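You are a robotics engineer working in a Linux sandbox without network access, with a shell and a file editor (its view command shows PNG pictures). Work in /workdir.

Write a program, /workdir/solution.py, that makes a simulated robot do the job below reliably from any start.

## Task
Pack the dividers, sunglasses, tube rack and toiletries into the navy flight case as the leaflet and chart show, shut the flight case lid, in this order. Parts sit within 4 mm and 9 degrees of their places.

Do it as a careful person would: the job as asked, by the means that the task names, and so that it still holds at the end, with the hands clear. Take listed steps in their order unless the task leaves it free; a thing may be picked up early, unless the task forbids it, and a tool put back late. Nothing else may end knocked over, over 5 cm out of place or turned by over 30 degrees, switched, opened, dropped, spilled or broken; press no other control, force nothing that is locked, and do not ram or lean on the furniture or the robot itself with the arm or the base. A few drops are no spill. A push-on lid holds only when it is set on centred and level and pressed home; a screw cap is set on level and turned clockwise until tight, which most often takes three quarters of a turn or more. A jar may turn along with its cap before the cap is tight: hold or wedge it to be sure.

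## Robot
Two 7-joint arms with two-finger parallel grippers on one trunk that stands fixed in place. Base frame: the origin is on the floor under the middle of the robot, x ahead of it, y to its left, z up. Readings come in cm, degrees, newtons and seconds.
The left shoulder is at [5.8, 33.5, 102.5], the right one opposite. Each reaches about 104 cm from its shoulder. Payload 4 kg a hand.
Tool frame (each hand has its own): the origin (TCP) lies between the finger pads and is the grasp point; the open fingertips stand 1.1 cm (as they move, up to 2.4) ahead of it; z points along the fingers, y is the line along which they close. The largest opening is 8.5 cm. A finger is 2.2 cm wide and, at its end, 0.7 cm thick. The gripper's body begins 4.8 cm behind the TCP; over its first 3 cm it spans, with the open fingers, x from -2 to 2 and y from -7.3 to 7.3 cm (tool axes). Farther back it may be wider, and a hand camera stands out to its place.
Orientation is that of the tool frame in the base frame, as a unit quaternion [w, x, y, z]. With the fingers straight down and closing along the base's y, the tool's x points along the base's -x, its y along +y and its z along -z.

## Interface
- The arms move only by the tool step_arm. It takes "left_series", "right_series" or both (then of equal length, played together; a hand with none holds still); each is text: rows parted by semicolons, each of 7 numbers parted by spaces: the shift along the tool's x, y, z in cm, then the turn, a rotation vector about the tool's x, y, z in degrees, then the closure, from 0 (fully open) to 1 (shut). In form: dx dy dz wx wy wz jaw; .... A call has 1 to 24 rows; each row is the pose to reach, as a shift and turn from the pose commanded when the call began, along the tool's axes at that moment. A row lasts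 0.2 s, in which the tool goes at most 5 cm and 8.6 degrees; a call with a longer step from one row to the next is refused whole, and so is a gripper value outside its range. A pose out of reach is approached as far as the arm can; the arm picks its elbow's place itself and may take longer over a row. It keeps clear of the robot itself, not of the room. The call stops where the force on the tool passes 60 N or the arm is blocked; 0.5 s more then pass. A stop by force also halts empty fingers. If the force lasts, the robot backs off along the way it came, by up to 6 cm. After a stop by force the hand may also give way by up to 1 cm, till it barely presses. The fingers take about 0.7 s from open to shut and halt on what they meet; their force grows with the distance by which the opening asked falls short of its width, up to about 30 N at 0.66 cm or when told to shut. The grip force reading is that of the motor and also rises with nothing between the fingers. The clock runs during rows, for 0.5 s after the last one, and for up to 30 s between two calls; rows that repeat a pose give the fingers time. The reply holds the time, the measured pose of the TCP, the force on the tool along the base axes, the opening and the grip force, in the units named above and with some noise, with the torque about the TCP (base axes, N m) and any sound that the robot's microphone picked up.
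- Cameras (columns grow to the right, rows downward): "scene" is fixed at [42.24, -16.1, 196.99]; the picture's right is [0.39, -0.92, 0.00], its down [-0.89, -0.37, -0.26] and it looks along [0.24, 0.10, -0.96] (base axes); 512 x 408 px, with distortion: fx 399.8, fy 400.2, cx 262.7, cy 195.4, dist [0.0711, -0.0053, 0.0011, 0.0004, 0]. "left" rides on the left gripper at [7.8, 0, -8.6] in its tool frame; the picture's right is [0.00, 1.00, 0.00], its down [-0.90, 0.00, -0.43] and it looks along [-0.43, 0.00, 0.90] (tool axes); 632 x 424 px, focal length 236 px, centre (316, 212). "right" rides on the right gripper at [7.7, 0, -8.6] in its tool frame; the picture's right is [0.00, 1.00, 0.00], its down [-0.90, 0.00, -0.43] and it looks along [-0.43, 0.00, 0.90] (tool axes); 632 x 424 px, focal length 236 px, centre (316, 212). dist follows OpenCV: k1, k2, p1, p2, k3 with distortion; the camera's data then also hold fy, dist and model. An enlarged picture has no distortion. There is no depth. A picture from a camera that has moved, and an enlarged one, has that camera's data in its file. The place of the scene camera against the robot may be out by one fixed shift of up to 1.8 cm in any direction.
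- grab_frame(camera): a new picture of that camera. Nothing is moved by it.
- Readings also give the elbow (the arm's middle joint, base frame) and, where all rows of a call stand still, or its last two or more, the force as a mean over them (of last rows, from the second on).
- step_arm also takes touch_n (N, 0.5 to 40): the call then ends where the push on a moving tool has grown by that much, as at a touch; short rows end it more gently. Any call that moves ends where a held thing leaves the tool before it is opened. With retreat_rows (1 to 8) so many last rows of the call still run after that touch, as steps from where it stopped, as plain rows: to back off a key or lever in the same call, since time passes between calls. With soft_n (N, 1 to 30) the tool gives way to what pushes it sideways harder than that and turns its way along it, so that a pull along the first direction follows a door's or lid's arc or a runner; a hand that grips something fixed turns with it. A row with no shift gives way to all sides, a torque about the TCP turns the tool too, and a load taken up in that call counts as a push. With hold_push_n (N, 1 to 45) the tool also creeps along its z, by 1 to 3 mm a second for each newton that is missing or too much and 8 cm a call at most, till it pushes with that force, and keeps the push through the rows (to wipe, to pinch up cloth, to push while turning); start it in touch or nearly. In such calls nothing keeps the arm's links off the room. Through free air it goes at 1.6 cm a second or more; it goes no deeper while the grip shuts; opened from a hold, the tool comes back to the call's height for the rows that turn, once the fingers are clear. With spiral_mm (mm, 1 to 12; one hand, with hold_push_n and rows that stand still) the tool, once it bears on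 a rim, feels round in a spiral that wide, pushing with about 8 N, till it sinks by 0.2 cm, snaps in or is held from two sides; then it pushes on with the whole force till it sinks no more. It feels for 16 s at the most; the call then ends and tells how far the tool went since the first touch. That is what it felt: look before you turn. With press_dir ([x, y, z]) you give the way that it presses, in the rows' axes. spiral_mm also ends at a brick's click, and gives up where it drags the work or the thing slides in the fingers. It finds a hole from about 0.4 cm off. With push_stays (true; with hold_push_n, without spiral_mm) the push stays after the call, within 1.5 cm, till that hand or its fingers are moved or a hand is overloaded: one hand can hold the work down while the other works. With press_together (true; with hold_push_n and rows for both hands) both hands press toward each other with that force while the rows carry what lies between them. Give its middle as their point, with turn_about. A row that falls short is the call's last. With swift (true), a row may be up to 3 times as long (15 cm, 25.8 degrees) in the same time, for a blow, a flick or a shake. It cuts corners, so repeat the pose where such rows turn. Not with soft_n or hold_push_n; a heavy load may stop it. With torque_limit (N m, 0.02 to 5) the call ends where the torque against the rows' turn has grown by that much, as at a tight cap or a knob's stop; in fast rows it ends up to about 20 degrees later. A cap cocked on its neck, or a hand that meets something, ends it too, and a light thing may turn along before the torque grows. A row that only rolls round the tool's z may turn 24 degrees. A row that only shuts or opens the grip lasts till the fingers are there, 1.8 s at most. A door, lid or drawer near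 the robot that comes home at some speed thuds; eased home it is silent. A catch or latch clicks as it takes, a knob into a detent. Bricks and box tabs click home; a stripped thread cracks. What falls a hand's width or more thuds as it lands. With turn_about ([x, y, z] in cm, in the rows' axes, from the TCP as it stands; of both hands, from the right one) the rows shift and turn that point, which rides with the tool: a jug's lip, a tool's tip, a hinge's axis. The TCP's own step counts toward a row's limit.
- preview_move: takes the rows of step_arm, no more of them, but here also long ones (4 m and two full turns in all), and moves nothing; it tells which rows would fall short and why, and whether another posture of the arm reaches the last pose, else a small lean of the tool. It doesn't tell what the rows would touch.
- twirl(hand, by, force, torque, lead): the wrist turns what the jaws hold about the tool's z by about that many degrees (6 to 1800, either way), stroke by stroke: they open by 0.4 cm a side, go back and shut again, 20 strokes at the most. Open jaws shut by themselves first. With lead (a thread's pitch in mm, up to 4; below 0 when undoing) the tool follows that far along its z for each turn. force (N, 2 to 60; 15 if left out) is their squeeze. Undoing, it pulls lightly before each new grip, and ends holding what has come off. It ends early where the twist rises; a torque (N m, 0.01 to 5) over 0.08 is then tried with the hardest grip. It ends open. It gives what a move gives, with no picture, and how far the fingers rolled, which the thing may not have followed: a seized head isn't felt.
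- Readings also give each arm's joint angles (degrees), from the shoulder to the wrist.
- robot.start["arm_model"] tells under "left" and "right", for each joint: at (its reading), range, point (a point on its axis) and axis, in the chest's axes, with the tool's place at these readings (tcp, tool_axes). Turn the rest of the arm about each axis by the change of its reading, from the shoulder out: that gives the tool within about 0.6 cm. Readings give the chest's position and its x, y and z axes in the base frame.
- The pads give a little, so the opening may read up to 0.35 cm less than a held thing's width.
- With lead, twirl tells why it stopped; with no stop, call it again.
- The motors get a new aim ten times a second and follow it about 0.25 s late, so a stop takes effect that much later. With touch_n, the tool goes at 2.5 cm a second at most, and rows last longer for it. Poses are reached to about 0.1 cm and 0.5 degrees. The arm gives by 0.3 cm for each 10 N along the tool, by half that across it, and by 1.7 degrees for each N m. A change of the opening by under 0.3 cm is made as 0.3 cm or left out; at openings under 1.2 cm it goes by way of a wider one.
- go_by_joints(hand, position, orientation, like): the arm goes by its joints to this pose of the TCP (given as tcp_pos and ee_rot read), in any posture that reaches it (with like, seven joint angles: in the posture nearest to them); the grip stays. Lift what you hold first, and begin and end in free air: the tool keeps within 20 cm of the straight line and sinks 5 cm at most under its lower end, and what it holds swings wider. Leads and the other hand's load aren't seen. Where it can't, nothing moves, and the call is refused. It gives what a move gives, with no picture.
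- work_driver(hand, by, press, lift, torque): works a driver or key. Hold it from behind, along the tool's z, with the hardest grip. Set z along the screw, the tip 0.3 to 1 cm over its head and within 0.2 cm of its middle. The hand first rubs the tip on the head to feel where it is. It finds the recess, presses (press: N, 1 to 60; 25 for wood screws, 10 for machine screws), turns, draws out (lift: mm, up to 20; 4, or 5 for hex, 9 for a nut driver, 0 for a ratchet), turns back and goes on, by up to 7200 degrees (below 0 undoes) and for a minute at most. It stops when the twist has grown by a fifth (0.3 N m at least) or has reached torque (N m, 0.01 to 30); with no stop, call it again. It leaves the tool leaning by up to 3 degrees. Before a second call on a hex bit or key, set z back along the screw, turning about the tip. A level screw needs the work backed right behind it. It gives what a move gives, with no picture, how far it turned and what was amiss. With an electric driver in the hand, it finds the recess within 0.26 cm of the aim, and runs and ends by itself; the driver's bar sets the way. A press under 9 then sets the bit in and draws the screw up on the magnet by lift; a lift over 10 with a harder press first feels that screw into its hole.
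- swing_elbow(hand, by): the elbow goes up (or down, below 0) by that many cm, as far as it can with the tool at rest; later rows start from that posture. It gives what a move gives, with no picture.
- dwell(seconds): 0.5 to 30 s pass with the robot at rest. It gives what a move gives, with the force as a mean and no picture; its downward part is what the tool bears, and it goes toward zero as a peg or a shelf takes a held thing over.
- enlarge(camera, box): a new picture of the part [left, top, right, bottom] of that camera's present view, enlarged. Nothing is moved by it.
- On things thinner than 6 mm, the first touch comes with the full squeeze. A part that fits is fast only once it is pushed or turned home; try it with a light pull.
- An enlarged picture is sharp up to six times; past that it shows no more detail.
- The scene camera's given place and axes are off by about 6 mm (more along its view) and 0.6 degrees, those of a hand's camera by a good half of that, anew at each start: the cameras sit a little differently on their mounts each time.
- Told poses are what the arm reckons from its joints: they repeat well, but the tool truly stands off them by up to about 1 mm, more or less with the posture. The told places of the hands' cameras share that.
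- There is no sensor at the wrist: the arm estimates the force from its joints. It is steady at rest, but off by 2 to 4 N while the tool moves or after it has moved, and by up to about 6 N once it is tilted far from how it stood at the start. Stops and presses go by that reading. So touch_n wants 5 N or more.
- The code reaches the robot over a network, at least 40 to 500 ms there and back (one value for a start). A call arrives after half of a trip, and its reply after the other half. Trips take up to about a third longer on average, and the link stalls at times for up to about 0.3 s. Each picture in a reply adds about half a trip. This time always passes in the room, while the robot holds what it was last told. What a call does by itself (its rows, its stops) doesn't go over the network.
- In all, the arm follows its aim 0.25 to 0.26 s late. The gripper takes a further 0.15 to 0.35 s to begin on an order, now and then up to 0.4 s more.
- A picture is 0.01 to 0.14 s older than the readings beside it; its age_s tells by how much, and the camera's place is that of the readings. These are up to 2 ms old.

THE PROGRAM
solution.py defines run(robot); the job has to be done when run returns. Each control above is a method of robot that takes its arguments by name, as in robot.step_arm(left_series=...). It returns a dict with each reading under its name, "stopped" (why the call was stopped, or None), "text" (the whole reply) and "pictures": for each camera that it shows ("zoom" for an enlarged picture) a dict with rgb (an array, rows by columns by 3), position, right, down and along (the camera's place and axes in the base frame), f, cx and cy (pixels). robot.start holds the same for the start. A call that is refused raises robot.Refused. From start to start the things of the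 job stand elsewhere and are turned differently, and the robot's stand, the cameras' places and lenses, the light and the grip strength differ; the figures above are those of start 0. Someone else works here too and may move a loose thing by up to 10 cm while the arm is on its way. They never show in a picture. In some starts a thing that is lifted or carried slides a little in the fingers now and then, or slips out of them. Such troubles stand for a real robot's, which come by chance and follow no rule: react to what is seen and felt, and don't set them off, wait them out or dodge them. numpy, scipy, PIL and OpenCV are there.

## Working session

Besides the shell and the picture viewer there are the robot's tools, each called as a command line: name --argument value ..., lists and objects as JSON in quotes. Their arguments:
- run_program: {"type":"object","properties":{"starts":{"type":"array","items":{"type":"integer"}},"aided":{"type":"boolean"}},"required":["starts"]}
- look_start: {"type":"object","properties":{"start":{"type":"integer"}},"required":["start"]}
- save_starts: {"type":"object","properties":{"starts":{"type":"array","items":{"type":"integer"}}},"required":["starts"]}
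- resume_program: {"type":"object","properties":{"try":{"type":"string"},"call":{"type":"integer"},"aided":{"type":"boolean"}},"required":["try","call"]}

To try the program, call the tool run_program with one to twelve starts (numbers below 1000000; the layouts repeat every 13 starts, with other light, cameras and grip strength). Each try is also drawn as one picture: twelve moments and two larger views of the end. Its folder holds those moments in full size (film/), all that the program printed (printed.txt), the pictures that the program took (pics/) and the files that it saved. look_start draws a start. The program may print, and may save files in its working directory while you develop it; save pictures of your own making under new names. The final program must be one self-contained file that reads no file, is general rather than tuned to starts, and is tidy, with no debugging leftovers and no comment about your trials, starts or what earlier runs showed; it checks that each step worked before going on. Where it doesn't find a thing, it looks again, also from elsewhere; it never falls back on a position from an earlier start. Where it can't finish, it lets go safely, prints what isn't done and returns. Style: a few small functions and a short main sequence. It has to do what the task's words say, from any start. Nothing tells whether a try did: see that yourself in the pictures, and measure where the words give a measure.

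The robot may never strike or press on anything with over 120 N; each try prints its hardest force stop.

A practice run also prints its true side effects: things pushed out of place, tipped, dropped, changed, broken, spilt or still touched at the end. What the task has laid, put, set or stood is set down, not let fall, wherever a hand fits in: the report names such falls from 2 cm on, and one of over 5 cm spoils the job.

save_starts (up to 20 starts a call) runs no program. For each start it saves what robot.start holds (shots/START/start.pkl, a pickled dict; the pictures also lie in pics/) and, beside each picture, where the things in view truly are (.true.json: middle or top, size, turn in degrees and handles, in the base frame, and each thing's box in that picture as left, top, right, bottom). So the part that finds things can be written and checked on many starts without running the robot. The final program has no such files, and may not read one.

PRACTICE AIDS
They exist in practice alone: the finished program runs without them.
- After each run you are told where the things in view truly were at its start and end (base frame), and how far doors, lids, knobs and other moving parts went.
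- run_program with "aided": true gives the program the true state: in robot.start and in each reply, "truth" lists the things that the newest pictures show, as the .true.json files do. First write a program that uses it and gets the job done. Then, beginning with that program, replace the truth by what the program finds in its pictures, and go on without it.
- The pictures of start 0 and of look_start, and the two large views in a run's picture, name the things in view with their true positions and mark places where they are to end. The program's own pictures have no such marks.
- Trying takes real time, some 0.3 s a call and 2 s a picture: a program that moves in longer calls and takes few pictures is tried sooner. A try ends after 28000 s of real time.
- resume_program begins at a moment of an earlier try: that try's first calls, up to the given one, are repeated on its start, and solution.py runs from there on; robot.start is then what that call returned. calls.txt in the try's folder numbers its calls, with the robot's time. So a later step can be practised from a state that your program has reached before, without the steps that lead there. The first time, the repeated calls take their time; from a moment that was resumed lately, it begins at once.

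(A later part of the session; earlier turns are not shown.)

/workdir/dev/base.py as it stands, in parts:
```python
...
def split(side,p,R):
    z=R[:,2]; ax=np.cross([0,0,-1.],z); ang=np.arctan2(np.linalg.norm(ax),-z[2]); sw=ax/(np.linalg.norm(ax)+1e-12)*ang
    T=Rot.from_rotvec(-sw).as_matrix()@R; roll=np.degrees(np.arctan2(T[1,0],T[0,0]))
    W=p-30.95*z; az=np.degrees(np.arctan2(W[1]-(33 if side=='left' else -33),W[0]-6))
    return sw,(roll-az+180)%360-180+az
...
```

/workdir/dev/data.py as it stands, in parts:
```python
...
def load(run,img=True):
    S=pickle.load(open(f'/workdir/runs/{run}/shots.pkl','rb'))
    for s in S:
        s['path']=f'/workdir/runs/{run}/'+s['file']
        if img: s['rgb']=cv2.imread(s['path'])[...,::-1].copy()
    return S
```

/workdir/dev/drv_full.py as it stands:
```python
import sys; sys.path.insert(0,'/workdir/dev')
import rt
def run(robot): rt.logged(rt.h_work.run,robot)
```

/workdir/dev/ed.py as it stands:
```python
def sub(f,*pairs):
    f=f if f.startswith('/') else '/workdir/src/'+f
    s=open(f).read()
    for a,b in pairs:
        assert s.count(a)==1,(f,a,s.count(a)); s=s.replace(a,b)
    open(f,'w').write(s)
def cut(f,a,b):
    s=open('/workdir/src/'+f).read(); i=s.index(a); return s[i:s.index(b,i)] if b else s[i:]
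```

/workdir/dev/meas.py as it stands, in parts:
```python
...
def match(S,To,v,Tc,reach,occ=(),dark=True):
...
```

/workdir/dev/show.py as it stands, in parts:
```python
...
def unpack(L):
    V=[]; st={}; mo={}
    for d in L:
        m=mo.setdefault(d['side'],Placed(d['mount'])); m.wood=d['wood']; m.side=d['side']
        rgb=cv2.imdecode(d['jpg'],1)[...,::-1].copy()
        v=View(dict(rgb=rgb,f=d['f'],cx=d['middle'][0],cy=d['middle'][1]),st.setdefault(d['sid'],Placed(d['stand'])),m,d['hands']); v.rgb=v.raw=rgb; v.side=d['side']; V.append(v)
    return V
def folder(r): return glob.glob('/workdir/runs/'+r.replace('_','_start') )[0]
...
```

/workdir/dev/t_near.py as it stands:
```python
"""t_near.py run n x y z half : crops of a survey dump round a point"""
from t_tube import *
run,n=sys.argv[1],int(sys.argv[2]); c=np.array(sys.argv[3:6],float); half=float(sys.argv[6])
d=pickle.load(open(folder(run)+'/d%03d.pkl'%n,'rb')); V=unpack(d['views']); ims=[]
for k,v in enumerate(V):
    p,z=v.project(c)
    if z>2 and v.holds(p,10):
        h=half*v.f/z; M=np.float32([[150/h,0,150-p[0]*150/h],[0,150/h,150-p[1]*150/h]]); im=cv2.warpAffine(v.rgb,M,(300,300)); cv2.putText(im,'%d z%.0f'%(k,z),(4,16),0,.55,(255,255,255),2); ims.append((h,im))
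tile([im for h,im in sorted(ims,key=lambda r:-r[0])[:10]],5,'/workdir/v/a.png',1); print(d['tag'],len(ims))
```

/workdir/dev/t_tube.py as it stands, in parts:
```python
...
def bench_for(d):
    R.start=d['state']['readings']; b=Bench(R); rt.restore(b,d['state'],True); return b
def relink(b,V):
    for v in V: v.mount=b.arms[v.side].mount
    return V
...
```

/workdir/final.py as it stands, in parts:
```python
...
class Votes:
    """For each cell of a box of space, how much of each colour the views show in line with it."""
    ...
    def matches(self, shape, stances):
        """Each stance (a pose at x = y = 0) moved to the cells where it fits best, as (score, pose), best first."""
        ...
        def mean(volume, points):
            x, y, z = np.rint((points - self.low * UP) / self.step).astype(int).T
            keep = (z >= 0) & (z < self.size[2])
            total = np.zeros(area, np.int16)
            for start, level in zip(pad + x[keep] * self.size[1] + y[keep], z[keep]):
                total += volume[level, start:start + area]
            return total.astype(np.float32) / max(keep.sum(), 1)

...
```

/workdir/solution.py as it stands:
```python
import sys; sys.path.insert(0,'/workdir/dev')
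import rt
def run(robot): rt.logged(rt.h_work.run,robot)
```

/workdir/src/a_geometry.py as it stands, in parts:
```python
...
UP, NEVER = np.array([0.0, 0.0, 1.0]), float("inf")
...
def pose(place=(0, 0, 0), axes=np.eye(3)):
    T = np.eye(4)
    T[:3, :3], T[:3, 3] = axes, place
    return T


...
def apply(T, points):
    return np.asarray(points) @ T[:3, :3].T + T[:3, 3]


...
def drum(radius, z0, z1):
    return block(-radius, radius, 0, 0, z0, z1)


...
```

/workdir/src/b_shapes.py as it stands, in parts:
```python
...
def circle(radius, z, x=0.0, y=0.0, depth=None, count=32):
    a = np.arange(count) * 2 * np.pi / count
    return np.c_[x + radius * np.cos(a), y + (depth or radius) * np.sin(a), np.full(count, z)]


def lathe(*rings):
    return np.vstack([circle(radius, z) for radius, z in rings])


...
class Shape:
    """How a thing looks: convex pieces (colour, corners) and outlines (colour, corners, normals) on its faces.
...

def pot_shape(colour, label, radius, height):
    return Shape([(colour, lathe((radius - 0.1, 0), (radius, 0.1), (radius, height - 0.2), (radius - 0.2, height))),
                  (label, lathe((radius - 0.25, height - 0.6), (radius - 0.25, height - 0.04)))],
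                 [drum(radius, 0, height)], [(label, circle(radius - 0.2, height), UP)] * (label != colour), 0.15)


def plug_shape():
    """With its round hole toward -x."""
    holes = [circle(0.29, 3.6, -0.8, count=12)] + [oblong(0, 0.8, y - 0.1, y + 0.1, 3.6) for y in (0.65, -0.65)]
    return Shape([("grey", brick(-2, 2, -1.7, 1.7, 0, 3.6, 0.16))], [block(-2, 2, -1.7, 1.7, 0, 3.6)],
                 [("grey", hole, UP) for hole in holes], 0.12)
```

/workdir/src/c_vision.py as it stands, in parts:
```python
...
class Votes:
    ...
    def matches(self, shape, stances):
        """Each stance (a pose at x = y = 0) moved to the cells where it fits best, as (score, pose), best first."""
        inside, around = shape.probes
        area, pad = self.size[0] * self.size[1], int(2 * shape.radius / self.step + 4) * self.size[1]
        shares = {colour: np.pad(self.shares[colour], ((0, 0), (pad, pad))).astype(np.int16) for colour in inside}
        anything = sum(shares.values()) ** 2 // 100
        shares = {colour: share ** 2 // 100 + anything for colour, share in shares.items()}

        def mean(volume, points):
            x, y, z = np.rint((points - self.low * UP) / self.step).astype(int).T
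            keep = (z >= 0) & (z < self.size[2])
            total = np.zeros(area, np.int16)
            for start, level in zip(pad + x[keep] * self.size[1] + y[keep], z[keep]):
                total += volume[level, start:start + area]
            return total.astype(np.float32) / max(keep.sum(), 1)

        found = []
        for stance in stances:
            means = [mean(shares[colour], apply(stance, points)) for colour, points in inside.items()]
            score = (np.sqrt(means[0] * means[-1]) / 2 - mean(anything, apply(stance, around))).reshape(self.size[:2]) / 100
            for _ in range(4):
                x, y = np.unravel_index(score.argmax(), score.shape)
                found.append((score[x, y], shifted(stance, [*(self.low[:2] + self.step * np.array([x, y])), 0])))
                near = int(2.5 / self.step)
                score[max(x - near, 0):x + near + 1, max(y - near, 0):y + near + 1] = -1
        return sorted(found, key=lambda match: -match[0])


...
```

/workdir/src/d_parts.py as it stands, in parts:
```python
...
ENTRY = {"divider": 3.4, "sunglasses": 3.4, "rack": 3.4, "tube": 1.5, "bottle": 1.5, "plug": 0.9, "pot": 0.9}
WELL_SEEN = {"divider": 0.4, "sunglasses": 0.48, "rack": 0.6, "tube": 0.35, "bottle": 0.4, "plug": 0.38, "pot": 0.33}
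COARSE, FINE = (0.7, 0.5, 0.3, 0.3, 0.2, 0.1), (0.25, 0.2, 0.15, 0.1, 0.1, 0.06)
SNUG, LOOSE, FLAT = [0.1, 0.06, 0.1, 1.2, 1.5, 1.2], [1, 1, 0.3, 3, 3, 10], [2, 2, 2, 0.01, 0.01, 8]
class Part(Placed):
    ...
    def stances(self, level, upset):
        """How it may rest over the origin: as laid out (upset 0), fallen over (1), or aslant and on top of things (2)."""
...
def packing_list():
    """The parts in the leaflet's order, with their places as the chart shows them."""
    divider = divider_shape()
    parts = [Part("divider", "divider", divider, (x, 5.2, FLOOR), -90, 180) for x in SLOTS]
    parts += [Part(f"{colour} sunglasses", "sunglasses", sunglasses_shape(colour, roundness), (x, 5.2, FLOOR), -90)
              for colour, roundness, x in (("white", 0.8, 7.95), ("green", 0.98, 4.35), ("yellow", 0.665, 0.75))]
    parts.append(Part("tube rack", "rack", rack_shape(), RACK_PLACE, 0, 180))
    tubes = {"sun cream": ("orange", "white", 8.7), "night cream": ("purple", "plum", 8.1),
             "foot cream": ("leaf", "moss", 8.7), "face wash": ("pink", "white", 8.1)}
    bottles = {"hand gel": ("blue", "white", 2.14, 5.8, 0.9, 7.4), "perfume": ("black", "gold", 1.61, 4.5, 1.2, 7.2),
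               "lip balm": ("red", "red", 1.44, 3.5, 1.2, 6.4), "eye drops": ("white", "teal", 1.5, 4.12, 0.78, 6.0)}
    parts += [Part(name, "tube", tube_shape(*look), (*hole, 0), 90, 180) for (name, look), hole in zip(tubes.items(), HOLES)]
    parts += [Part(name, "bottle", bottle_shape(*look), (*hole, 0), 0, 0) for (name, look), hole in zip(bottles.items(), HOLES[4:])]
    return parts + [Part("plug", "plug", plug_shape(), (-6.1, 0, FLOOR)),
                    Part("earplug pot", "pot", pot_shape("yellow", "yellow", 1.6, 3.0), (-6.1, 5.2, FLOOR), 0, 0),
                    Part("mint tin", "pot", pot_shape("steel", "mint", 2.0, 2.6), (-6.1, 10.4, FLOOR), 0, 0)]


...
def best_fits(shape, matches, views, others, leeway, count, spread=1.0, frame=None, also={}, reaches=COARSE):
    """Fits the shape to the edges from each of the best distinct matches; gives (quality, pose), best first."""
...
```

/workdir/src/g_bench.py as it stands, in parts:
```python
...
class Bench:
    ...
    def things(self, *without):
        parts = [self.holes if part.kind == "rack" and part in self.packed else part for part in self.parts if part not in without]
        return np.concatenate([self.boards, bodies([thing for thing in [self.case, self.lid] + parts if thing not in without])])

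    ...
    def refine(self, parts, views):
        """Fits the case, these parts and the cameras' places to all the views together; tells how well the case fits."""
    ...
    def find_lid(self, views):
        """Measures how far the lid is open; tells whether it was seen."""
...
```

View /workdir/v/a.png

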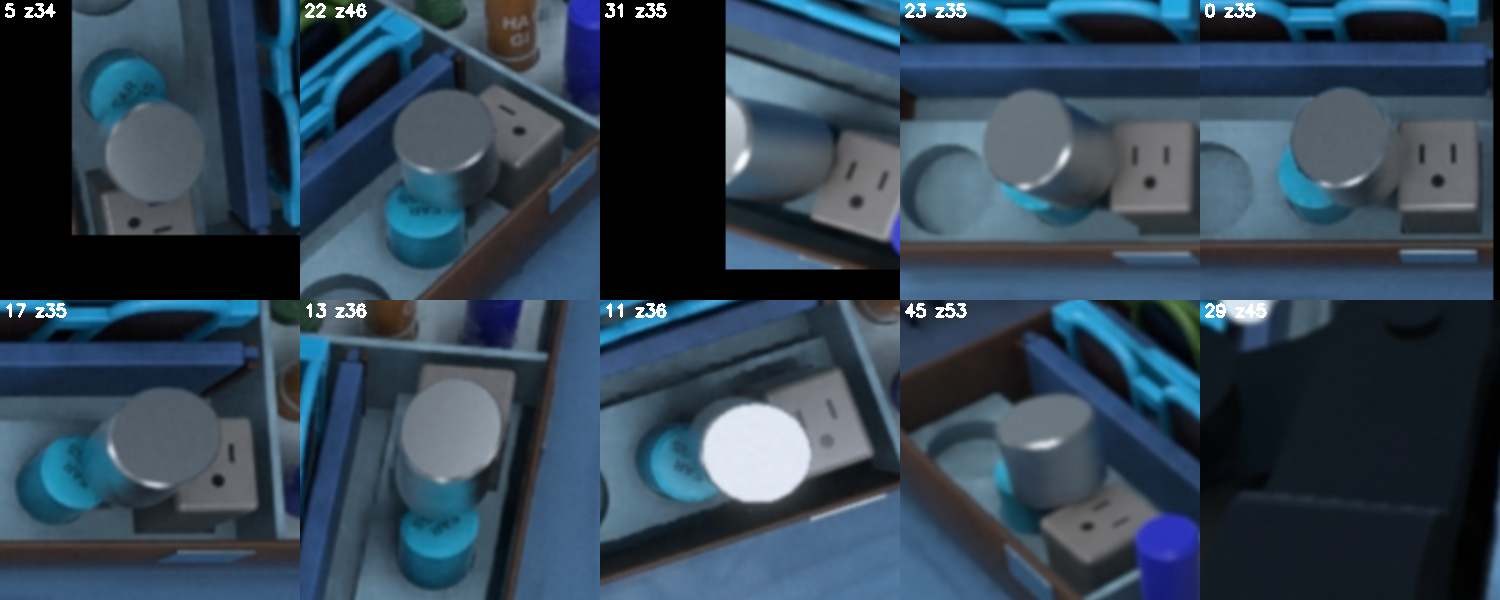

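```bash
cd /workdir/dev; export OMP_NUM_THREADS=1 OPENBLAS_NUM_THREADS=1; sed -i 's/im=cv2.warpAffine(v.rgb,M,(300,300));/im=cv2.warpAffine(v.rgb[...,::-1].copy(),M,(300,300));/' t_near.py; cat > t_x.py <<'E'
from t_tube import *
run,n,name=sys.argv[1],int(sys.argv[2]),sys.argv[3]; c=np.array(sys.argv[4:7],float)
d=pickle.load(open(folder(run)+'/d%03d.pkl'%n,'rb')); b=bench_for(d); V=relink(b,unpack(d['views'])); part=next(p for p in b.parts if name in p.name); shape=part.shape; part.pose=None
b.refine([],V); b.find_lid(V[::3]); t0=time.time()
votes = Votes(V, (44, -62, b.level + 0.2), (104, 58, b.level + 9.5), 0.4, b.things()); print(time.time()-t0)
M=votes.matches(shape,part.stances(b.level,2)); print(time.time()-t0,len(M))
print([(round(float(s),2),apply(T,shape.centre).round(0).tolist()) for s,T in M[:200:25]])
print([(k,round(float(s),2),T[2,2].round(1)) for k,(s,T) in enumerate(M) if np.linalg.norm(apply(T,shape.centre)-c)<1.5][:5])
F=best_fits(shape,M,V,b.things(),LOOSE,32); print([(round(q,2),apply(T,shape.centre).round(1),T[2,2].round(2)) for q,T in F]); print(time.time()-t0)
G=[(1,pose(c)@pose(axes=S[:3,:3])@pose(-shape.centre)) for S in part.stances(b.level,2)[::8] if abs(S[2,2])>.9][::6]
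print([(round(q,2),apply(T,shape.centre).round(1),T[2,2].round(2)) for q,T in best_fits(shape,G,V,b.things(),LOOSE,32)])
i=((c-votes.low)/.4).round().astype(int); sh=votes.shares.reshape(len(COLOURS),votes.size[2],*votes.size[:2])
print({COLOURS[k]:int(v) for k,v in enumerate(sh[:,i[2],i[0]-2:i[0]+3,i[1]-2:i[1]+3].mean((1,2))) if v>3})
E
python t_x.py 021_41 254 mint 67.4 18.5 79.1 | sed 's/np.float64//g; s/array//g'
```

```text
refine 0.52 [73.36 15.01 73.87]
lid 0.54 99.3 
4.539004802703857
10.545592069625854 26912
[(0.1, [98.0, 0.0, 79.0]), (0.09, [97.0, 0.0, 79.0]), (0.09, [98.0, 0.0, 79.0]), (0.08, [98.0, 0.0, 79.0]), (0.08, [98.0, -0.0, 79.0]), (0.08, [98.0, -0.0, 79.0]), (0.08, [98.0, 0.0, 79.0]), (0.08, [98.0, 0.0, 79.0])]
[]
[((0.22), ([96.1, -0.3, 77.8]), (0.85)), ((0.18), ([98. ,  1. , 78.7]), (0.94)), ((0.17), ([98.2,  0.8, 78.6]), (0.83)), ((0.17), ([98. ,  0.6, 78.6]), (0.49)), ((0.15), ([96.1,  0.1, 77.6]), (0.81))]
11.643293857574463
[((0.29), ([67.5, 18.5, 79. ]), (-0.99)), ((0.29), ([67.5, 18.5, 79. ]), (-0.99)), ((0.29), ([67.5, 18.5, 79. ]), (-0.99)), ((0.28), ([67.5, 18.5, 79. ]), (-0.99)), ((0.22), ([67.5, 18.5, 79.1]), (0.98))]
{'white': 48, 'grey': 42}
```

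```bash
cd /workdir/dev; export OMP_NUM_THREADS=1 OPENBLAS_NUM_THREADS=1; cat > t_first.py <<'E'
"""t_first.py name run... : finds one part afresh in the first survey"""
from t_tube import *
import g_bench; g_bench.note=lambda *a:0
for run in sys.argv[2:]:
    V=pickle.load(open(folder(run)+'/d001.pkl','rb'))['views']; d=pickle.load(open(folder(run)+'/d003.pkl','rb')); b=bench_for(d); V=relink(b,unpack(V)); part=next(p for p in b.parts if sys.argv[1] in p.name); T0=part.pose
    for p in b.parts: p.pose=None
    votes = Votes(V, (44, -62, b.level + 0.2), (104, 58, b.level + 9.5), 0.4, b.things()); M=votes.matches(part.shape,part.stances(b.level,0))
    near=lambda T:np.linalg.norm(T[:3,3]-T0[:3,3])<1.5
    F=best_fits(part.shape,M,V,b.things(),LOOSE,8)
    print(run,'votes %.2f %.2f'%(max([s for s,T in M if near(T)],default=0),max([s for s,T in M if not near(T)],default=0)),'fit %.2f %.2f'%(max([s for s,T in F if near(T)],default=0),max([s for s,T in F if not near(T)],default=0)),flush=True)
E
RS="020_32 020_33 020_34 020_35 020_36 020_37 020_38 020_39 020_40 021_43 021_45 021_49 021_51 021_55"; python t_first.py mint $RS > before.txt; cat > e1.py <<'E'
from ed import *
sub('b_shapes.py',(cut('b_shapes.py','def pot_shape','def plug_shape'),'''def pot_shape(colour, top, bottom, radius, height):
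    ends = [(end, lathe((radius - 0.25, z), (radius - 0.25, z + 0.56))) for end, z in ((top, height - 0.6), (bottom, 0.04))]
    return Shape([(colour, lathe((radius - 0.1, 0), (radius, 0.1), (radius, height - 0.2), (radius - 0.2, height)))] + ends, [drum(radius, 0, height)],
                 [(top, circle(radius - 0.2, height), UP), (bottom, circle(radius - 0.1, 0), -UP)] * (top != colour), 0.15)


'''))
sub('d_parts.py',('pot_shape("yellow", "yellow", 1.6','pot_shape("yellow", "yellow", "yellow", 1.6'),('pot_shape("steel", "mint", 2.0','pot_shape("steel", "mint", "grey", 2.0'))
sub('c_vision.py',('np.sqrt(means[0] * means[-1]) / 2','np.prod(means, axis=0) ** (1 / len(means)) / 2'))
E
python e1.py; (python t_first.py mint $RS > after.txt &); python t_x.py 021_41 254 mint 67.4 18.5 79.1 | sed 's/np.float64//g; s/array//g'; sleep 75; paste before.txt after.txt
```

```text
020_32 votes 0.29 0.02 fit 0.48 0.00	
020_33 votes 0.27 0.02 fit 0.39 0.00	
020_34 votes 0.25 0.03 fit 0.45 0.00	
020_35 votes 0.27 0.04 fit 0.42 0.00	
020_36 votes 0.20 0.03 fit 0.48 0.00	
020_37 votes 0.26 0.05 fit 0.41 0.00	
020_38 votes 0.19 0.04 fit 0.41 0.00	
020_39 votes 0.11 0.04 fit 0.38 0.00	
020_40 votes 0.24 0.05 fit 0.45 0.00	
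021_43 votes 0.23 0.03 fit 0.44 0.00	
021_45 votes 0.25 0.03 fit 0.44 0.00	
021_49 votes 0.23 0.03 fit 0.42 0.00	
021_51 votes 0.22 0.04 fit 0.45 0.00	
021_55 votes 0.23 0.03 fit 0.42 0.00	Traceback (most recent call last):
  File "/workdir/dev/t_x.py", line 1, in <module>
    from t_tube import *
  File "/workdir/dev/t_tube.py", line 2, in <module>
    from show import *
  File "/workdir/dev/show.py", line 2, in <module>
    from off import *
  File "/workdir/dev/off.py", line 29, in <module>
    'mint':pot_shape('steel','mint',2.,2.6),'ear':pot_shape('yellow','yellow',1.6,3.),'plug':plug_shape(),'case':case_shape(),'lid':lid_shape()}
           ~~~~~~~~~^^^^^^^^^^^^^^^^^^^^^^^
TypeError: pot_shape() missing 1 required positional argument: 'height'
Traceback (most recent call last):
  File "/workdir/dev/t_first.py", line 2, in <module>
    from t_tube import *
  File "/workdir/dev/t_tube.py", line 2, in <module>
    from show import *
  File "/workdir/dev/show.py", line 2, in <module>
    from off import *
  File "/workdir/dev/off.py", line 29, in <module>
    'mint':pot_shape('steel','mint',2.,2.6),'ear':pot_shape('yellow','yellow',1.6,3.),'plug':plug_shape(),'case':case_shape(),'lid':lid_shape()}
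           ~~~~~~~~~^^^^^^^^^^^^^^^^^^^^^^^
TypeError: pot_shape() missing 1 required positional argument: 'height'
```

```bash
cd /workdir/dev; export OMP_NUM_THREADS=1 OPENBLAS_NUM_THREADS=1; sed -i "s/pot_shape('steel','mint',2.,2.6)/pot_shape('steel','mint','grey',2.,2.6)/; s/pot_shape('yellow','yellow',1.6,3.)/pot_shape('yellow','yellow','yellow',1.6,3.)/" off.py; RS="020_32 020_33 020_34 020_35 020_36 020_37 020_38 020_39 020_40 021_43 021_45 021_49 021_51 021_55"; (python t_first.py mint $RS > after.txt &); python t_x.py 021_41 254 mint 67.4 18.5 79.1 | sed 's/np.float64//g; s/array//g'; sleep 70; paste before.txt after.txt
```

```text
refine 0.52 [73.36 15.01 73.87]
lid 0.54 99.3 
4.582630634307861
14.219223022460938 26912
[(0.3, [99.0, -12.0, 79.0]), (0.27, [99.0, -12.0, 79.0]), (0.26, [99.0, -12.0, 79.0]), (0.26, [99.0, -12.0, 79.0]), (0.25, [99.0, -11.0, 79.0]), (0.25, [99.0, -12.0, 79.0]), (0.24, [99.0, -11.0, 79.0]), (0.24, [99.0, -12.0, 79.0])]
[(7568, 0.07, (0.5)), (7682, 0.07, (-0.0)), (7714, 0.07, (-0.0)), (7971, 0.06, (0.5)), (8041, 0.06, (-0.0))]
[((0.32), ([ 99.5, -11.7,  79. ]), (-0.95)), ((0.31), ([ 99.3, -11.9,  79.1]), (-0.97)), ((0.31), ([ 99.7, -12.3,  78.6]), (-0.6)), ((0.3), ([ 99.6, -12.3,  78.7]), (-0.54)), ((0.29), ([ 99.6, -12. ,  78.9]), (-0.93))]
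15.25956392288208
[((0.46), ([67.5, 18.5, 79. ]), (-0.99)), ((0.46), ([67.5, 18.5, 79. ]), (-0.99)), ((0.46), ([67.5, 18.5, 79. ]), (-0.99)), ((0.46), ([67.5, 18.5, 79. ]), (-0.99)), ((0.22), ([67.5, 18.5, 79.1]), (0.98))]
{'white': 48, 'grey': 42}
020_32 votes 0.29 0.02 fit 0.48 0.00	020_32 votes 0.21 0.14 fit 0.48 0.00
020_33 votes 0.27 0.02 fit 0.39 0.00	020_33 votes 0.20 0.24 fit 0.39 0.00
020_34 votes 0.25 0.03 fit 0.45 0.00	020_34 votes 0.19 0.29 fit 0.45 0.00
020_35 votes 0.27 0.04 fit 0.42 0.00	020_35 votes 0.19 0.21 fit 0.42 0.00
020_36 votes 0.20 0.03 fit 0.48 0.00	020_36 votes 0.13 0.28 fit 0.48 0.00
020_37 votes 0.26 0.05 fit 0.41 0.00	020_37 votes 0.17 0.25 fit 0.41 0.00
020_38 votes 0.19 0.04 fit 0.41 0.00	020_38 votes 0.13 0.19 fit 0.41 0.00
020_39 votes 0.11 0.04 fit 0.38 0.00	020_39 votes 0.10 0.18 fit 0.38 0.00
020_40 votes 0.24 0.05 fit 0.45 0.00	020_40 votes 0.18 0.22 fit 0.45 0.00
021_43 votes 0.23 0.03 fit 0.44 0.00	021_43 votes 0.17 0.21 fit 0.44 0.00
021_45 votes 0.25 0.03 fit 0.44 0.00	021_45 votes 0.18 0.15 fit 0.44 0.00
021_49 votes 0.23 0.03 fit 0.42 0.00	021_49 votes 0.16 0.29 fit 0.42 0.00
021_51 votes 0.22 0.04 fit 0.45 0.00	021_51 votes 0.15 0.20 fit 0.45 0.00
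021_55 votes 0.23 0.03 fit 0.42 0.00	021_55 votes 0.17 0.11 fit 0.42 0.00
```

```bash
cd /workdir/dev; export OMP_NUM_THREADS=1 OPENBLAS_NUM_THREADS=1; cat > e1.py <<'E'
from ed import *
sub('b_shapes.py',(cut('b_shapes.py','def pot_shape','def plug_shape'),'''def pot_shape(colour, top, bottom, radius, height):
    return Shape([(colour, lathe((radius - 0.1, 0), (radius, 0.1), (radius, height - 0.2), (radius - 0.2, height))),
                  (top, lathe((radius - 0.25, height - 0.6), (radius - 0.25, height - 0.04)))], [drum(radius, 0, height)],
                 [(top, circle(radius - 0.2, height), UP), (bottom, circle(radius - 0.1, 0), -UP)] * (top != colour), 0.15)


'''))
sub('c_vision.py',('np.prod(means, axis=0) ** (1 / len(means)) / 2','np.sqrt(means[0] * means[-1]) / 2'))
E
python e1.py;  python t_x.py 021_41 254 mint 67.4 18.5 79.1 | sed 's/np.float64//g; s/array//g' | tail -5; python - <<'E'
import glob,re,collections,numpy as np
S=collections.defaultdict(list)
for f in sorted(glob.glob('/workdir/runs/0[12]*/log.txt')):
    if int(f.split('/')[-2][:3])<18: continue
    cur=None
    for l in open(f):
        m=re.match(r'(\S[\w ]+) (left|right) at',l)
        if m: cur=m.group(1); n=0
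        m=re.match(r'  confirm ([\d.]+)',l)
        if m and cur: S[cur,min(n,1)].append(float(m.group(1))); n+=1
for k in dict.fromkeys(k for k,_ in S): print(k.ljust(18),np.sort(S[k,0])[:5],np.sort(S[k,1])[:5])
E
```

```text
[]
[((0.22), ([96.1, -0.3, 77.8]), (0.85)), ((0.18), ([98. ,  1. , 78.7]), (0.94)), ((0.17), ([98.2,  0.8, 78.6]), (0.83)), ((0.17), ([98. ,  0.6, 78.6]), (0.49)), ((0.15), ([96.1,  0.1, 77.6]), (0.81))]
10.077011108398438
[((0.46), ([67.5, 18.5, 79. ]), (-0.99)), ((0.46), ([67.5, 18.5, 79. ]), (-0.99)), ((0.46), ([67.5, 18.5, 79. ]), (-0.99)), ((0.46), ([67.5, 18.5, 79. ]), (-0.99)), ((0.22), ([67.5, 18.5, 79.1]), (0.98))]
{'white': 48, 'grey': 42}
divider            [0.17 0.49 0.52 0.53 0.54] [0.61 0.67 0.67 0.7  0.7 ]
white sunglasses   [0.32 0.38 0.41 0.57 0.62] [0.54 0.57 0.62 0.62 0.62]
green sunglasses   [0.62 0.62 0.62 0.63 0.64] [0.62 0.63 0.63 0.63 0.64]
yellow sunglasses  [0.48 0.49 0.49 0.52 0.59] [0.54 0.57 0.59 0.63 0.63]
tube rack          [0.83 0.86 0.87 0.87 0.88] [0.82 0.82 0.83 0.83 0.83]
sun cream          [0.29 0.33 0.38 0.4  0.52] [0.29 0.31 0.32 0.34 0.38]
night cream        [0.41 0.43 0.52 0.52 0.53] [0.39 0.42 0.43 0.43 0.45]
foot cream         [0.33 0.48 0.49 0.49 0.52] [0.4  0.41 0.43 0.46 0.47]
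face wash          [0.45 0.5  0.5  0.51 0.57] [0.3  0.4  0.45 0.45 0.47]
hand gel           [0.51 0.55 0.55 0.61 0.61] [0.49 0.5  0.5  0.52 0.52]
perfume            [0.54 0.57 0.6  0.61 0.61] [0.48 0.48 0.49 0.5  0.5 ]
lip balm           [0.53 0.6  0.66 0.67 0.69] [0.3  0.32 0.39 0.41 0.43]
eye drops          [0.59 0.61 0.61 0.62 0.63] [0.41 0.41 0.42 0.42 0.46]
plug               [0.64 0.64 0.64 0.65 0.68] [0.51 0.53 0.58 0.58 0.58]
earplug pot        [0.62 0.68 0.68 0.7  0.7 ] [0.55 0.61 0.61 0.61 0.61]
mint tin           [0.48 0.48 0.48 0.5  0.51] [0.39 0.4  0.41 0.41 0.41]
```

```bash
cd /workdir/dev; export OMP_NUM_THREADS=1 OPENBLAS_NUM_THREADS=1; sed -i 's/"pot": 0.33}/"pot": 0.3}/' ../src/d_parts.py; python build.py; python -m pyflakes ../final.py 2>&1 | head; cp ../final.py ../solution.py
```

```text
1791 lines
python3.13: No module named pyflakes
```

run_program --starts '[52,54,57,58]'

```text
start 52: the program ran to its end; ended at 1633 s after 946 calls; force stops 0; side effects: none; picture: runs/023_start52/film.png
truly, at the start (base frame, cm): tan divider middle [56.1, 32.4, 76.1], turned -92.0 degrees; tan divider middle [50.3, 33.3, 75.5], turned 104.0 degrees; tan divider middle [66.5, 32.1, 76.1], turned -92.0 degrees; folded white sunglasses middle [53.3, 14.0, 76.5], turned -99.0 degrees; folded green sunglasses middle [71.6, 31.9, 77.1], turned -92.0 degrees; folded yellow sunglasses middle [83.5, 36.2, 76.9], turned 163.0 degrees; cream tube rack middle [77.6, -18.7, 76.0], turned -95.0 degrees; sun cream tube middle [54.0, -35.3, 78.4], turned 4.0 degrees; night cream tube middle [56.6, -19.8, 78.1], turned 118.0 degrees; foot cream tube middle [93.1, -36.1, 78.4], turned -179.0 degrees; face wash tube middle [89.1, -31.1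, 78.1], turned 69.0 degrees; hand gel bottle middle [61.6, -36.4, 77.7], turned 165.0 degrees; perfume roller middle [60.9, -30.3, 77.6], turned 24.0 degrees; lip balm stick middle [65.3, -17.6, 77.2], turned -99.0 degrees; eye drop bottle middle [70.4, -29.2, 77.0], turned -74.0 degrees; mint tin middle [62.7, -45.8, 75.3], turned -16.0 degrees
truly, at the end (base frame, cm): tan divider middle [70.6, 10.2, 76.0], turned -90.0 degrees; tan divider middle [67.0, 10.2, 76.0], turned -90.0 degrees; tan divider middle [74.2, 10.2, 76.0], turned -90.0 degrees; folded white sunglasses middle [76.1, 10.3, 77.0], turned -90.0 degrees; folded green sunglasses middle [72.5, 10.0, 77.0], turned -90.0 degrees; folded yellow sunglasses middle [68.7, 10.2, 77.0], turned -90.0 degrees; cream tube rack middle [68.1, -3.1, 76.5], turned -90.0 degrees; sun cream tube middle [74.7, -0.3, 78.8], turned 89.0 degrees; night cream tube middle [74.6, -5.9, 78.5], turned 89.0 degrees; face wash tube middle [70.3, -5.9, 78.5], turned 93.0 degrees; hand gel bottle middle [65.8, -0.2, 78.2], turned -105.0 degrees; perfume roller middle [65.9, -5.9, 78.1], turned -9.0 degrees; lip balm stick middle [61.5, -0.3, 77.7], turned 72.0 degrees; eye drop bottle middle [61.5, -6.0, 77.5], turned 109.0 degrees; mint tin middle [61.9, 15.4, 75.8], turned -30.0 degrees; earplug pot middle [61.9, 10.2, 76.0], turned -20.0 degrees
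Looking again: the mint tin is not where it was.
All is packed and the lid is shut.

start 54: the program ran to its end; ended at 1840 s after 1070 calls; force stops 0; side effects: none; picture: runs/023_start54/film.png
truly, at the start (base frame, cm): tan divider middle [60.5, 41.4, 76.1], turned -90.0 degrees; tan divider middle [65.7, 41.4, 76.1], turned -90.0 degrees; tan divider middle [55.8, 44.1, 75.5], turned -94.0 degrees; folded white sunglasses middle [71.6, 45.4, 77.1], turned -95.0 degrees; folded green sunglasses middle [76.1, 41.4, 77.1], turned -90.0 degrees; folded yellow sunglasses middle [90.1, 38.9, 76.9], turned 132.0 degrees; cream tube rack middle [78.0, -7.2, 76.0], turned -90.0 degrees; sun cream tube middle [74.6, -25.3, 78.4], turned -78.0 degrees; night cream tube middle [71.3, -35.6, 78.1], turned 1.0 degrees; foot cream tube middle [91.3, -10.3, 78.4], turned 43.0 degrees; face wash tube middle [66.1, -20.1, 78.1], turned 16.0 degrees; hand gel bottle middle [85.3, -25.0, 77.7], turned 52.0 degrees; perfume roller middle [64.6, -4.4, 77.6], turned -162.0 degrees; lip balm stick middle [58.2, -3.0, 77.2], turned -30.0 degrees; eye drop bottle middle [59.0, 20.6, 77.0], turned 159.0 degrees; mint tin middle [58.7, -9.6, 75.3], turned -33.0 degrees
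truly, at the end (base frame, cm): tan divider middle [79.2, 20.3, 76.0], turned -90.0 degrees; tan divider middle [75.6, 20.3, 76.0], turned -90.0 degrees; tan divider middle [72.0, 20.2, 76.0], turned 90.0 degrees; folded white sunglasses middle [81.2, 20.3, 77.0], turned -90.0 degrees; folded green sunglasses middle [77.7, 20.2, 77.0], turned -89.0 degrees; folded yellow sunglasses middle [73.9, 20.3, 77.0], turned -90.0 degrees; cream tube rack middle [73.1, 6.9, 76.5], turned -90.0 degrees; sun cream tube middle [79.7, 9.7, 78.8], turned -92.0 degrees; night cream tube middle [79.8, 4.1, 78.5], turned -90.0 degrees; face wash tube middle [75.4, 4.2, 78.5], turned 89.0 degrees; hand gel bottle middle [71.0, 9.8, 78.2], turned 148.0 degrees; perfume roller middle [71.0, 4.1, 78.1], turned 5.0 degrees; lip balm stick middle [66.5, 9.8, 77.7], turned -31.0 degrees; eye drop bottle middle [66.5, 4.1, 77.5], turned 105.0 degrees; mint tin middle [67.0, 25.4, 75.8], turned -168.0 degrees; earplug pot middle [67.0, 20.2, 76.0], turned -6.0 degrees
Looking again: the yellow sunglasses slipped in the fingers.
Looking again: the tube rack slipped in the fingers.
All is packed and the lid is shut.

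start 57: the program ran to its end; ended at 1677 s after 934 calls; force stops 0; side effects: none; picture: runs/023_start57/film.png
truly, at the start (base frame, cm): tan divider middle [56.6, 30.6, 76.1], turned -88.0 degrees; tan divider middle [64.2, 29.9, 76.1], turned -90.0 degrees; tan divider middle [49.8, 40.2, 75.5], turned -99.0 degrees; folded white sunglasses middle [77.3, 31.2, 77.1], turned -88.0 degrees; folded green sunglasses middle [70.0, 45.9, 76.5], turned -22.0 degrees; folded yellow sunglasses middle [84.0, 35.3, 77.1], turned 89.0 degrees; cream tube rack middle [73.0, -17.2, 76.0], turned -90.0 degrees; sun cream tube middle [56.2, -14.4, 78.4], turned 12.0 degrees; night cream tube middle [68.5, -39.3, 78.1], turned 100.0 degrees; foot cream tube middle [77.5, -25.5, 78.4], turned -14.0 degrees; face wash tube middle [63.6, -32.6, 78.1], turned -46.0 degrees; hand gel bottle middle [76.5, -30.8, 77.7], turned -149.0 degrees; perfume roller middle [90.0, -17.2, 77.6], turned -55.0 degrees; lip balm stick middle [76.2, -39.9, 77.2], turned -82.0 degrees; eye drop bottle middle [86.3, -28.9, 77.0], turned 6.0 degrees; mint tin middle [59.8, -25.2, 75.3], turned -179.0 degrees
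truly, at the end (base frame, cm): tan divider middle [74.2, 10.2, 76.0], turned -90.0 degrees; tan divider middle [70.6, 10.2, 76.0], turned 90.0 degrees; tan divider middle [67.0, 10.1, 76.0], turned 90.0 degrees; folded white sunglasses middle [76.2, 10.3, 77.0], turned -90.0 degrees; folded green sunglasses middle [72.5, 10.2, 77.0], turned -90.0 degrees; folded yellow sunglasses middle [68.8, 10.2, 77.0], turned -89.0 degrees; cream tube rack middle [68.1, -3.1, 76.5], turned 90.0 degrees; sun cream tube middle [74.8, -0.3, 78.8], turned -89.0 degrees; night cream tube middle [74.8, -5.9, 78.5], turned -89.0 degrees; face wash tube middle [70.4, -5.9, 78.5], turned -89.0 degrees; hand gel bottle middle [66.0, -0.4, 78.2], turned -169.0 degrees; perfume roller middle [65.9, -5.8, 78.1], turned -113.0 degrees; lip balm stick middle [61.5, -0.3, 77.7], turned 141.0 degrees; mint tin middle [61.9, 15.3, 75.8], turned 179.0 degrees; earplug pot middle [61.9, 10.2, 76.0], turned -96.0 degrees; travel adapter middle [61.9, 5.0, 76.3], turned -90.0 degrees
Looking again: the yellow sunglasses slipped in the fingers.
All is packed and the lid is shut.

start 58: the program ran to its end; ended at 1378 s after 814 calls; force stops 0; side effects: none; picture: runs/023_start58/film.png
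truly, at the start (base frame, cm): tan divider middle [54.5, 11.0, 75.5], turned -85.0 degrees; tan divider middle [53.2, 43.7, 75.5], turned 51.0 degrees; tan divider middle [65.9, 33.2, 76.1], turned -98.0 degrees; folded white sunglasses middle [76.2, 31.8, 77.1], turned -98.0 degrees; folded green sunglasses middle [72.6, 31.8, 77.1], turned -98.0 degrees; folded yellow sunglasses middle [85.5, 35.9, 76.9], turned -59.0 degrees; cream tube rack middle [71.0, -17.7, 76.0], turned -90.0 degrees; sun cream tube middle [61.1, -34.9, 78.4], turned 51.0 degrees; night cream tube middle [52.5, -3.7, 78.1], turned 58.0 degrees; foot cream tube middle [83.7, -18.1, 78.4], turned -77.0 degrees; face wash tube middle [82.4, -38.5, 78.1], turned -58.0 degrees; hand gel bottle middle [69.8, -41.2, 77.7], turned -85.0 degrees; perfume roller middle [70.6, -28.3, 77.6], turned 115.0 degrees; lip balm stick middle [66.5, -34.6, 77.2], turned -36.0 degrees; eye drop bottle middle [90.3, -45.2, 77.0], turned 61.0 degrees; mint tin middle [56.7, -22.5, 75.3], turned -131.0 degrees
truly, at the end (base frame, cm): tan divider middle [66.9, 10.1, 76.0], turned -90.0 degrees; tan divider middle [74.1, 10.2, 76.0], turned -90.0 degrees; tan divider middle [70.5, 10.1, 76.0], turned -90.0 degrees; folded white sunglasses middle [76.0, 10.2, 77.0], turned -90.0 degrees; folded green sunglasses middle [72.3, 10.1, 77.0], turned -90.0 degrees; folded yellow sunglasses middle [69.0, 10.2, 77.0], turned -88.0 degrees; cream tube rack middle [68.1, -3.2, 76.5], turned 90.0 degrees; sun cream tube middle [74.7, -0.4, 78.8], turned 90.0 degrees; night cream tube middle [74.6, -6.0, 78.5], turned 89.0 degrees; face wash tube middle [70.3, -6.0, 78.5], turned 91.0 degrees; hand gel bottle middle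 [65.9, -0.3, 78.2], turned 44.0 degrees; perfume roller middle [66.0, -6.0, 78.1], turned -70.0 degrees; lip balm stick middle [61.4, -0.3, 77.7], turned 97.0 degrees; eye drop bottle middle [61.6, -6.0, 77.5], turned 177.0 degrees; mint tin middle [61.9, 15.3, 75.8], turned 170.0 degrees; earplug pot middle [61.8, 10.1, 76.0], turned 10.0 degrees
All is packed and the lid is shut.
```

View /workdir/runs/023_start54/film.png

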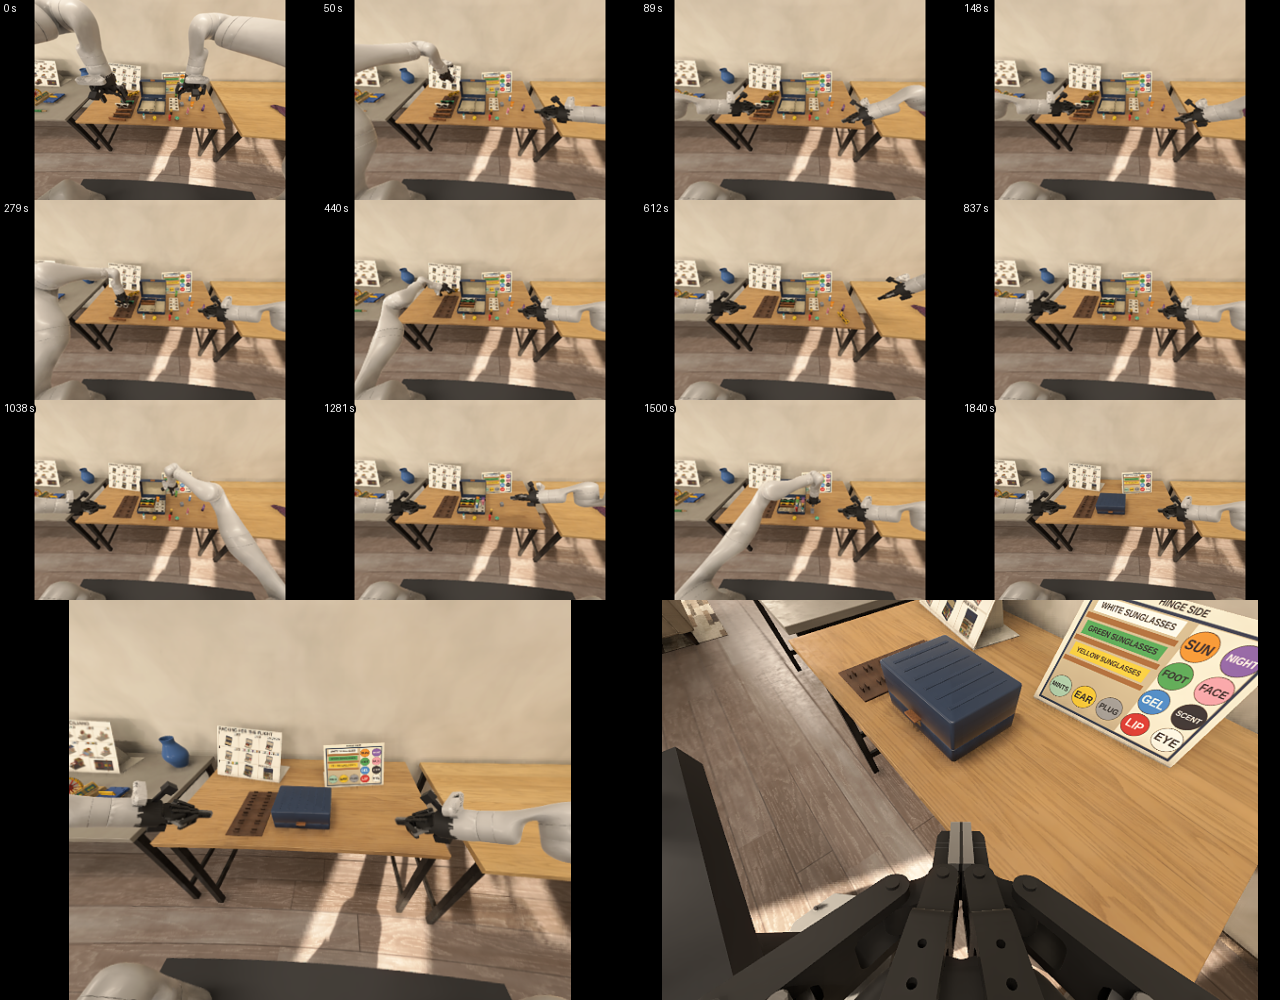

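```bash
cd /workdir; cp final.py final_023.py; ls runs/023_start54 | head -20; grep -n "left the tool" -B3 -A6 runs/023_start54/calls.txt | cut -c1-160 | head -40; df -h /workdir | tail -1
```

```text
calls.txt
film
film.png
pics
printed.txt
solution.py
/dev/vda        252G   11G   71G  13% /
```

```bash
cd /workdir/runs; head -3 023_start54/calls.txt | cut -c1-200; for r in 023_start54 023_start57; do echo $r; grep -n "dwell" $r/calls.txt | head -1 | cut -c1-200;  python3 - $r <<'E'
import sys,re
L=[l.rstrip() for l in open(sys.argv[1]+'/calls.txt')]
# tours: many enlarge in a row
idx=[i for i,l in enumerate(L) if 'stopped' in l or 'left the' in l]
print(len(L),len(idx))
for i in idx[:0]: print(L[i][:200])
E
done; sed -n 255,275p 023_start54/calls.txt | cut -c1-170
```

```text
1 3.4 s go_by_joints
2 6.5 s go_by_joints
3 8.3 s dwell
023_start54
3:3 8.3 s dwell
1070 0
023_start57
4:4 10.2 s dwell
933 0
255 430.1 s enlarge
256 431.2 s step_arm
257 435.7 s step_arm
258 437.4 s step_arm
259 439.4 s step_arm
260 439.6 s enlarge
261 439.9 s enlarge
262 449.0 s go_by_joints
263 451.8 s go_by_joints
264 454.7 s go_by_joints
265 459.5 s go_by_joints
266 464.3 s go_by_joints
267 466.0 s dwell
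268 466.3 s enlarge
269 466.6 s enlarge
270 475.2 s go_by_joints
271 477.0 s dwell
272 480.7 s go_by_joints
273 484.4 s go_by_joints
274 488.0 s go_by_joints
275 491.6 s go_by_joints
```

```bash
cd /workdir; cp dev/drv_full.py solution.py
```

```text
(no output)
```

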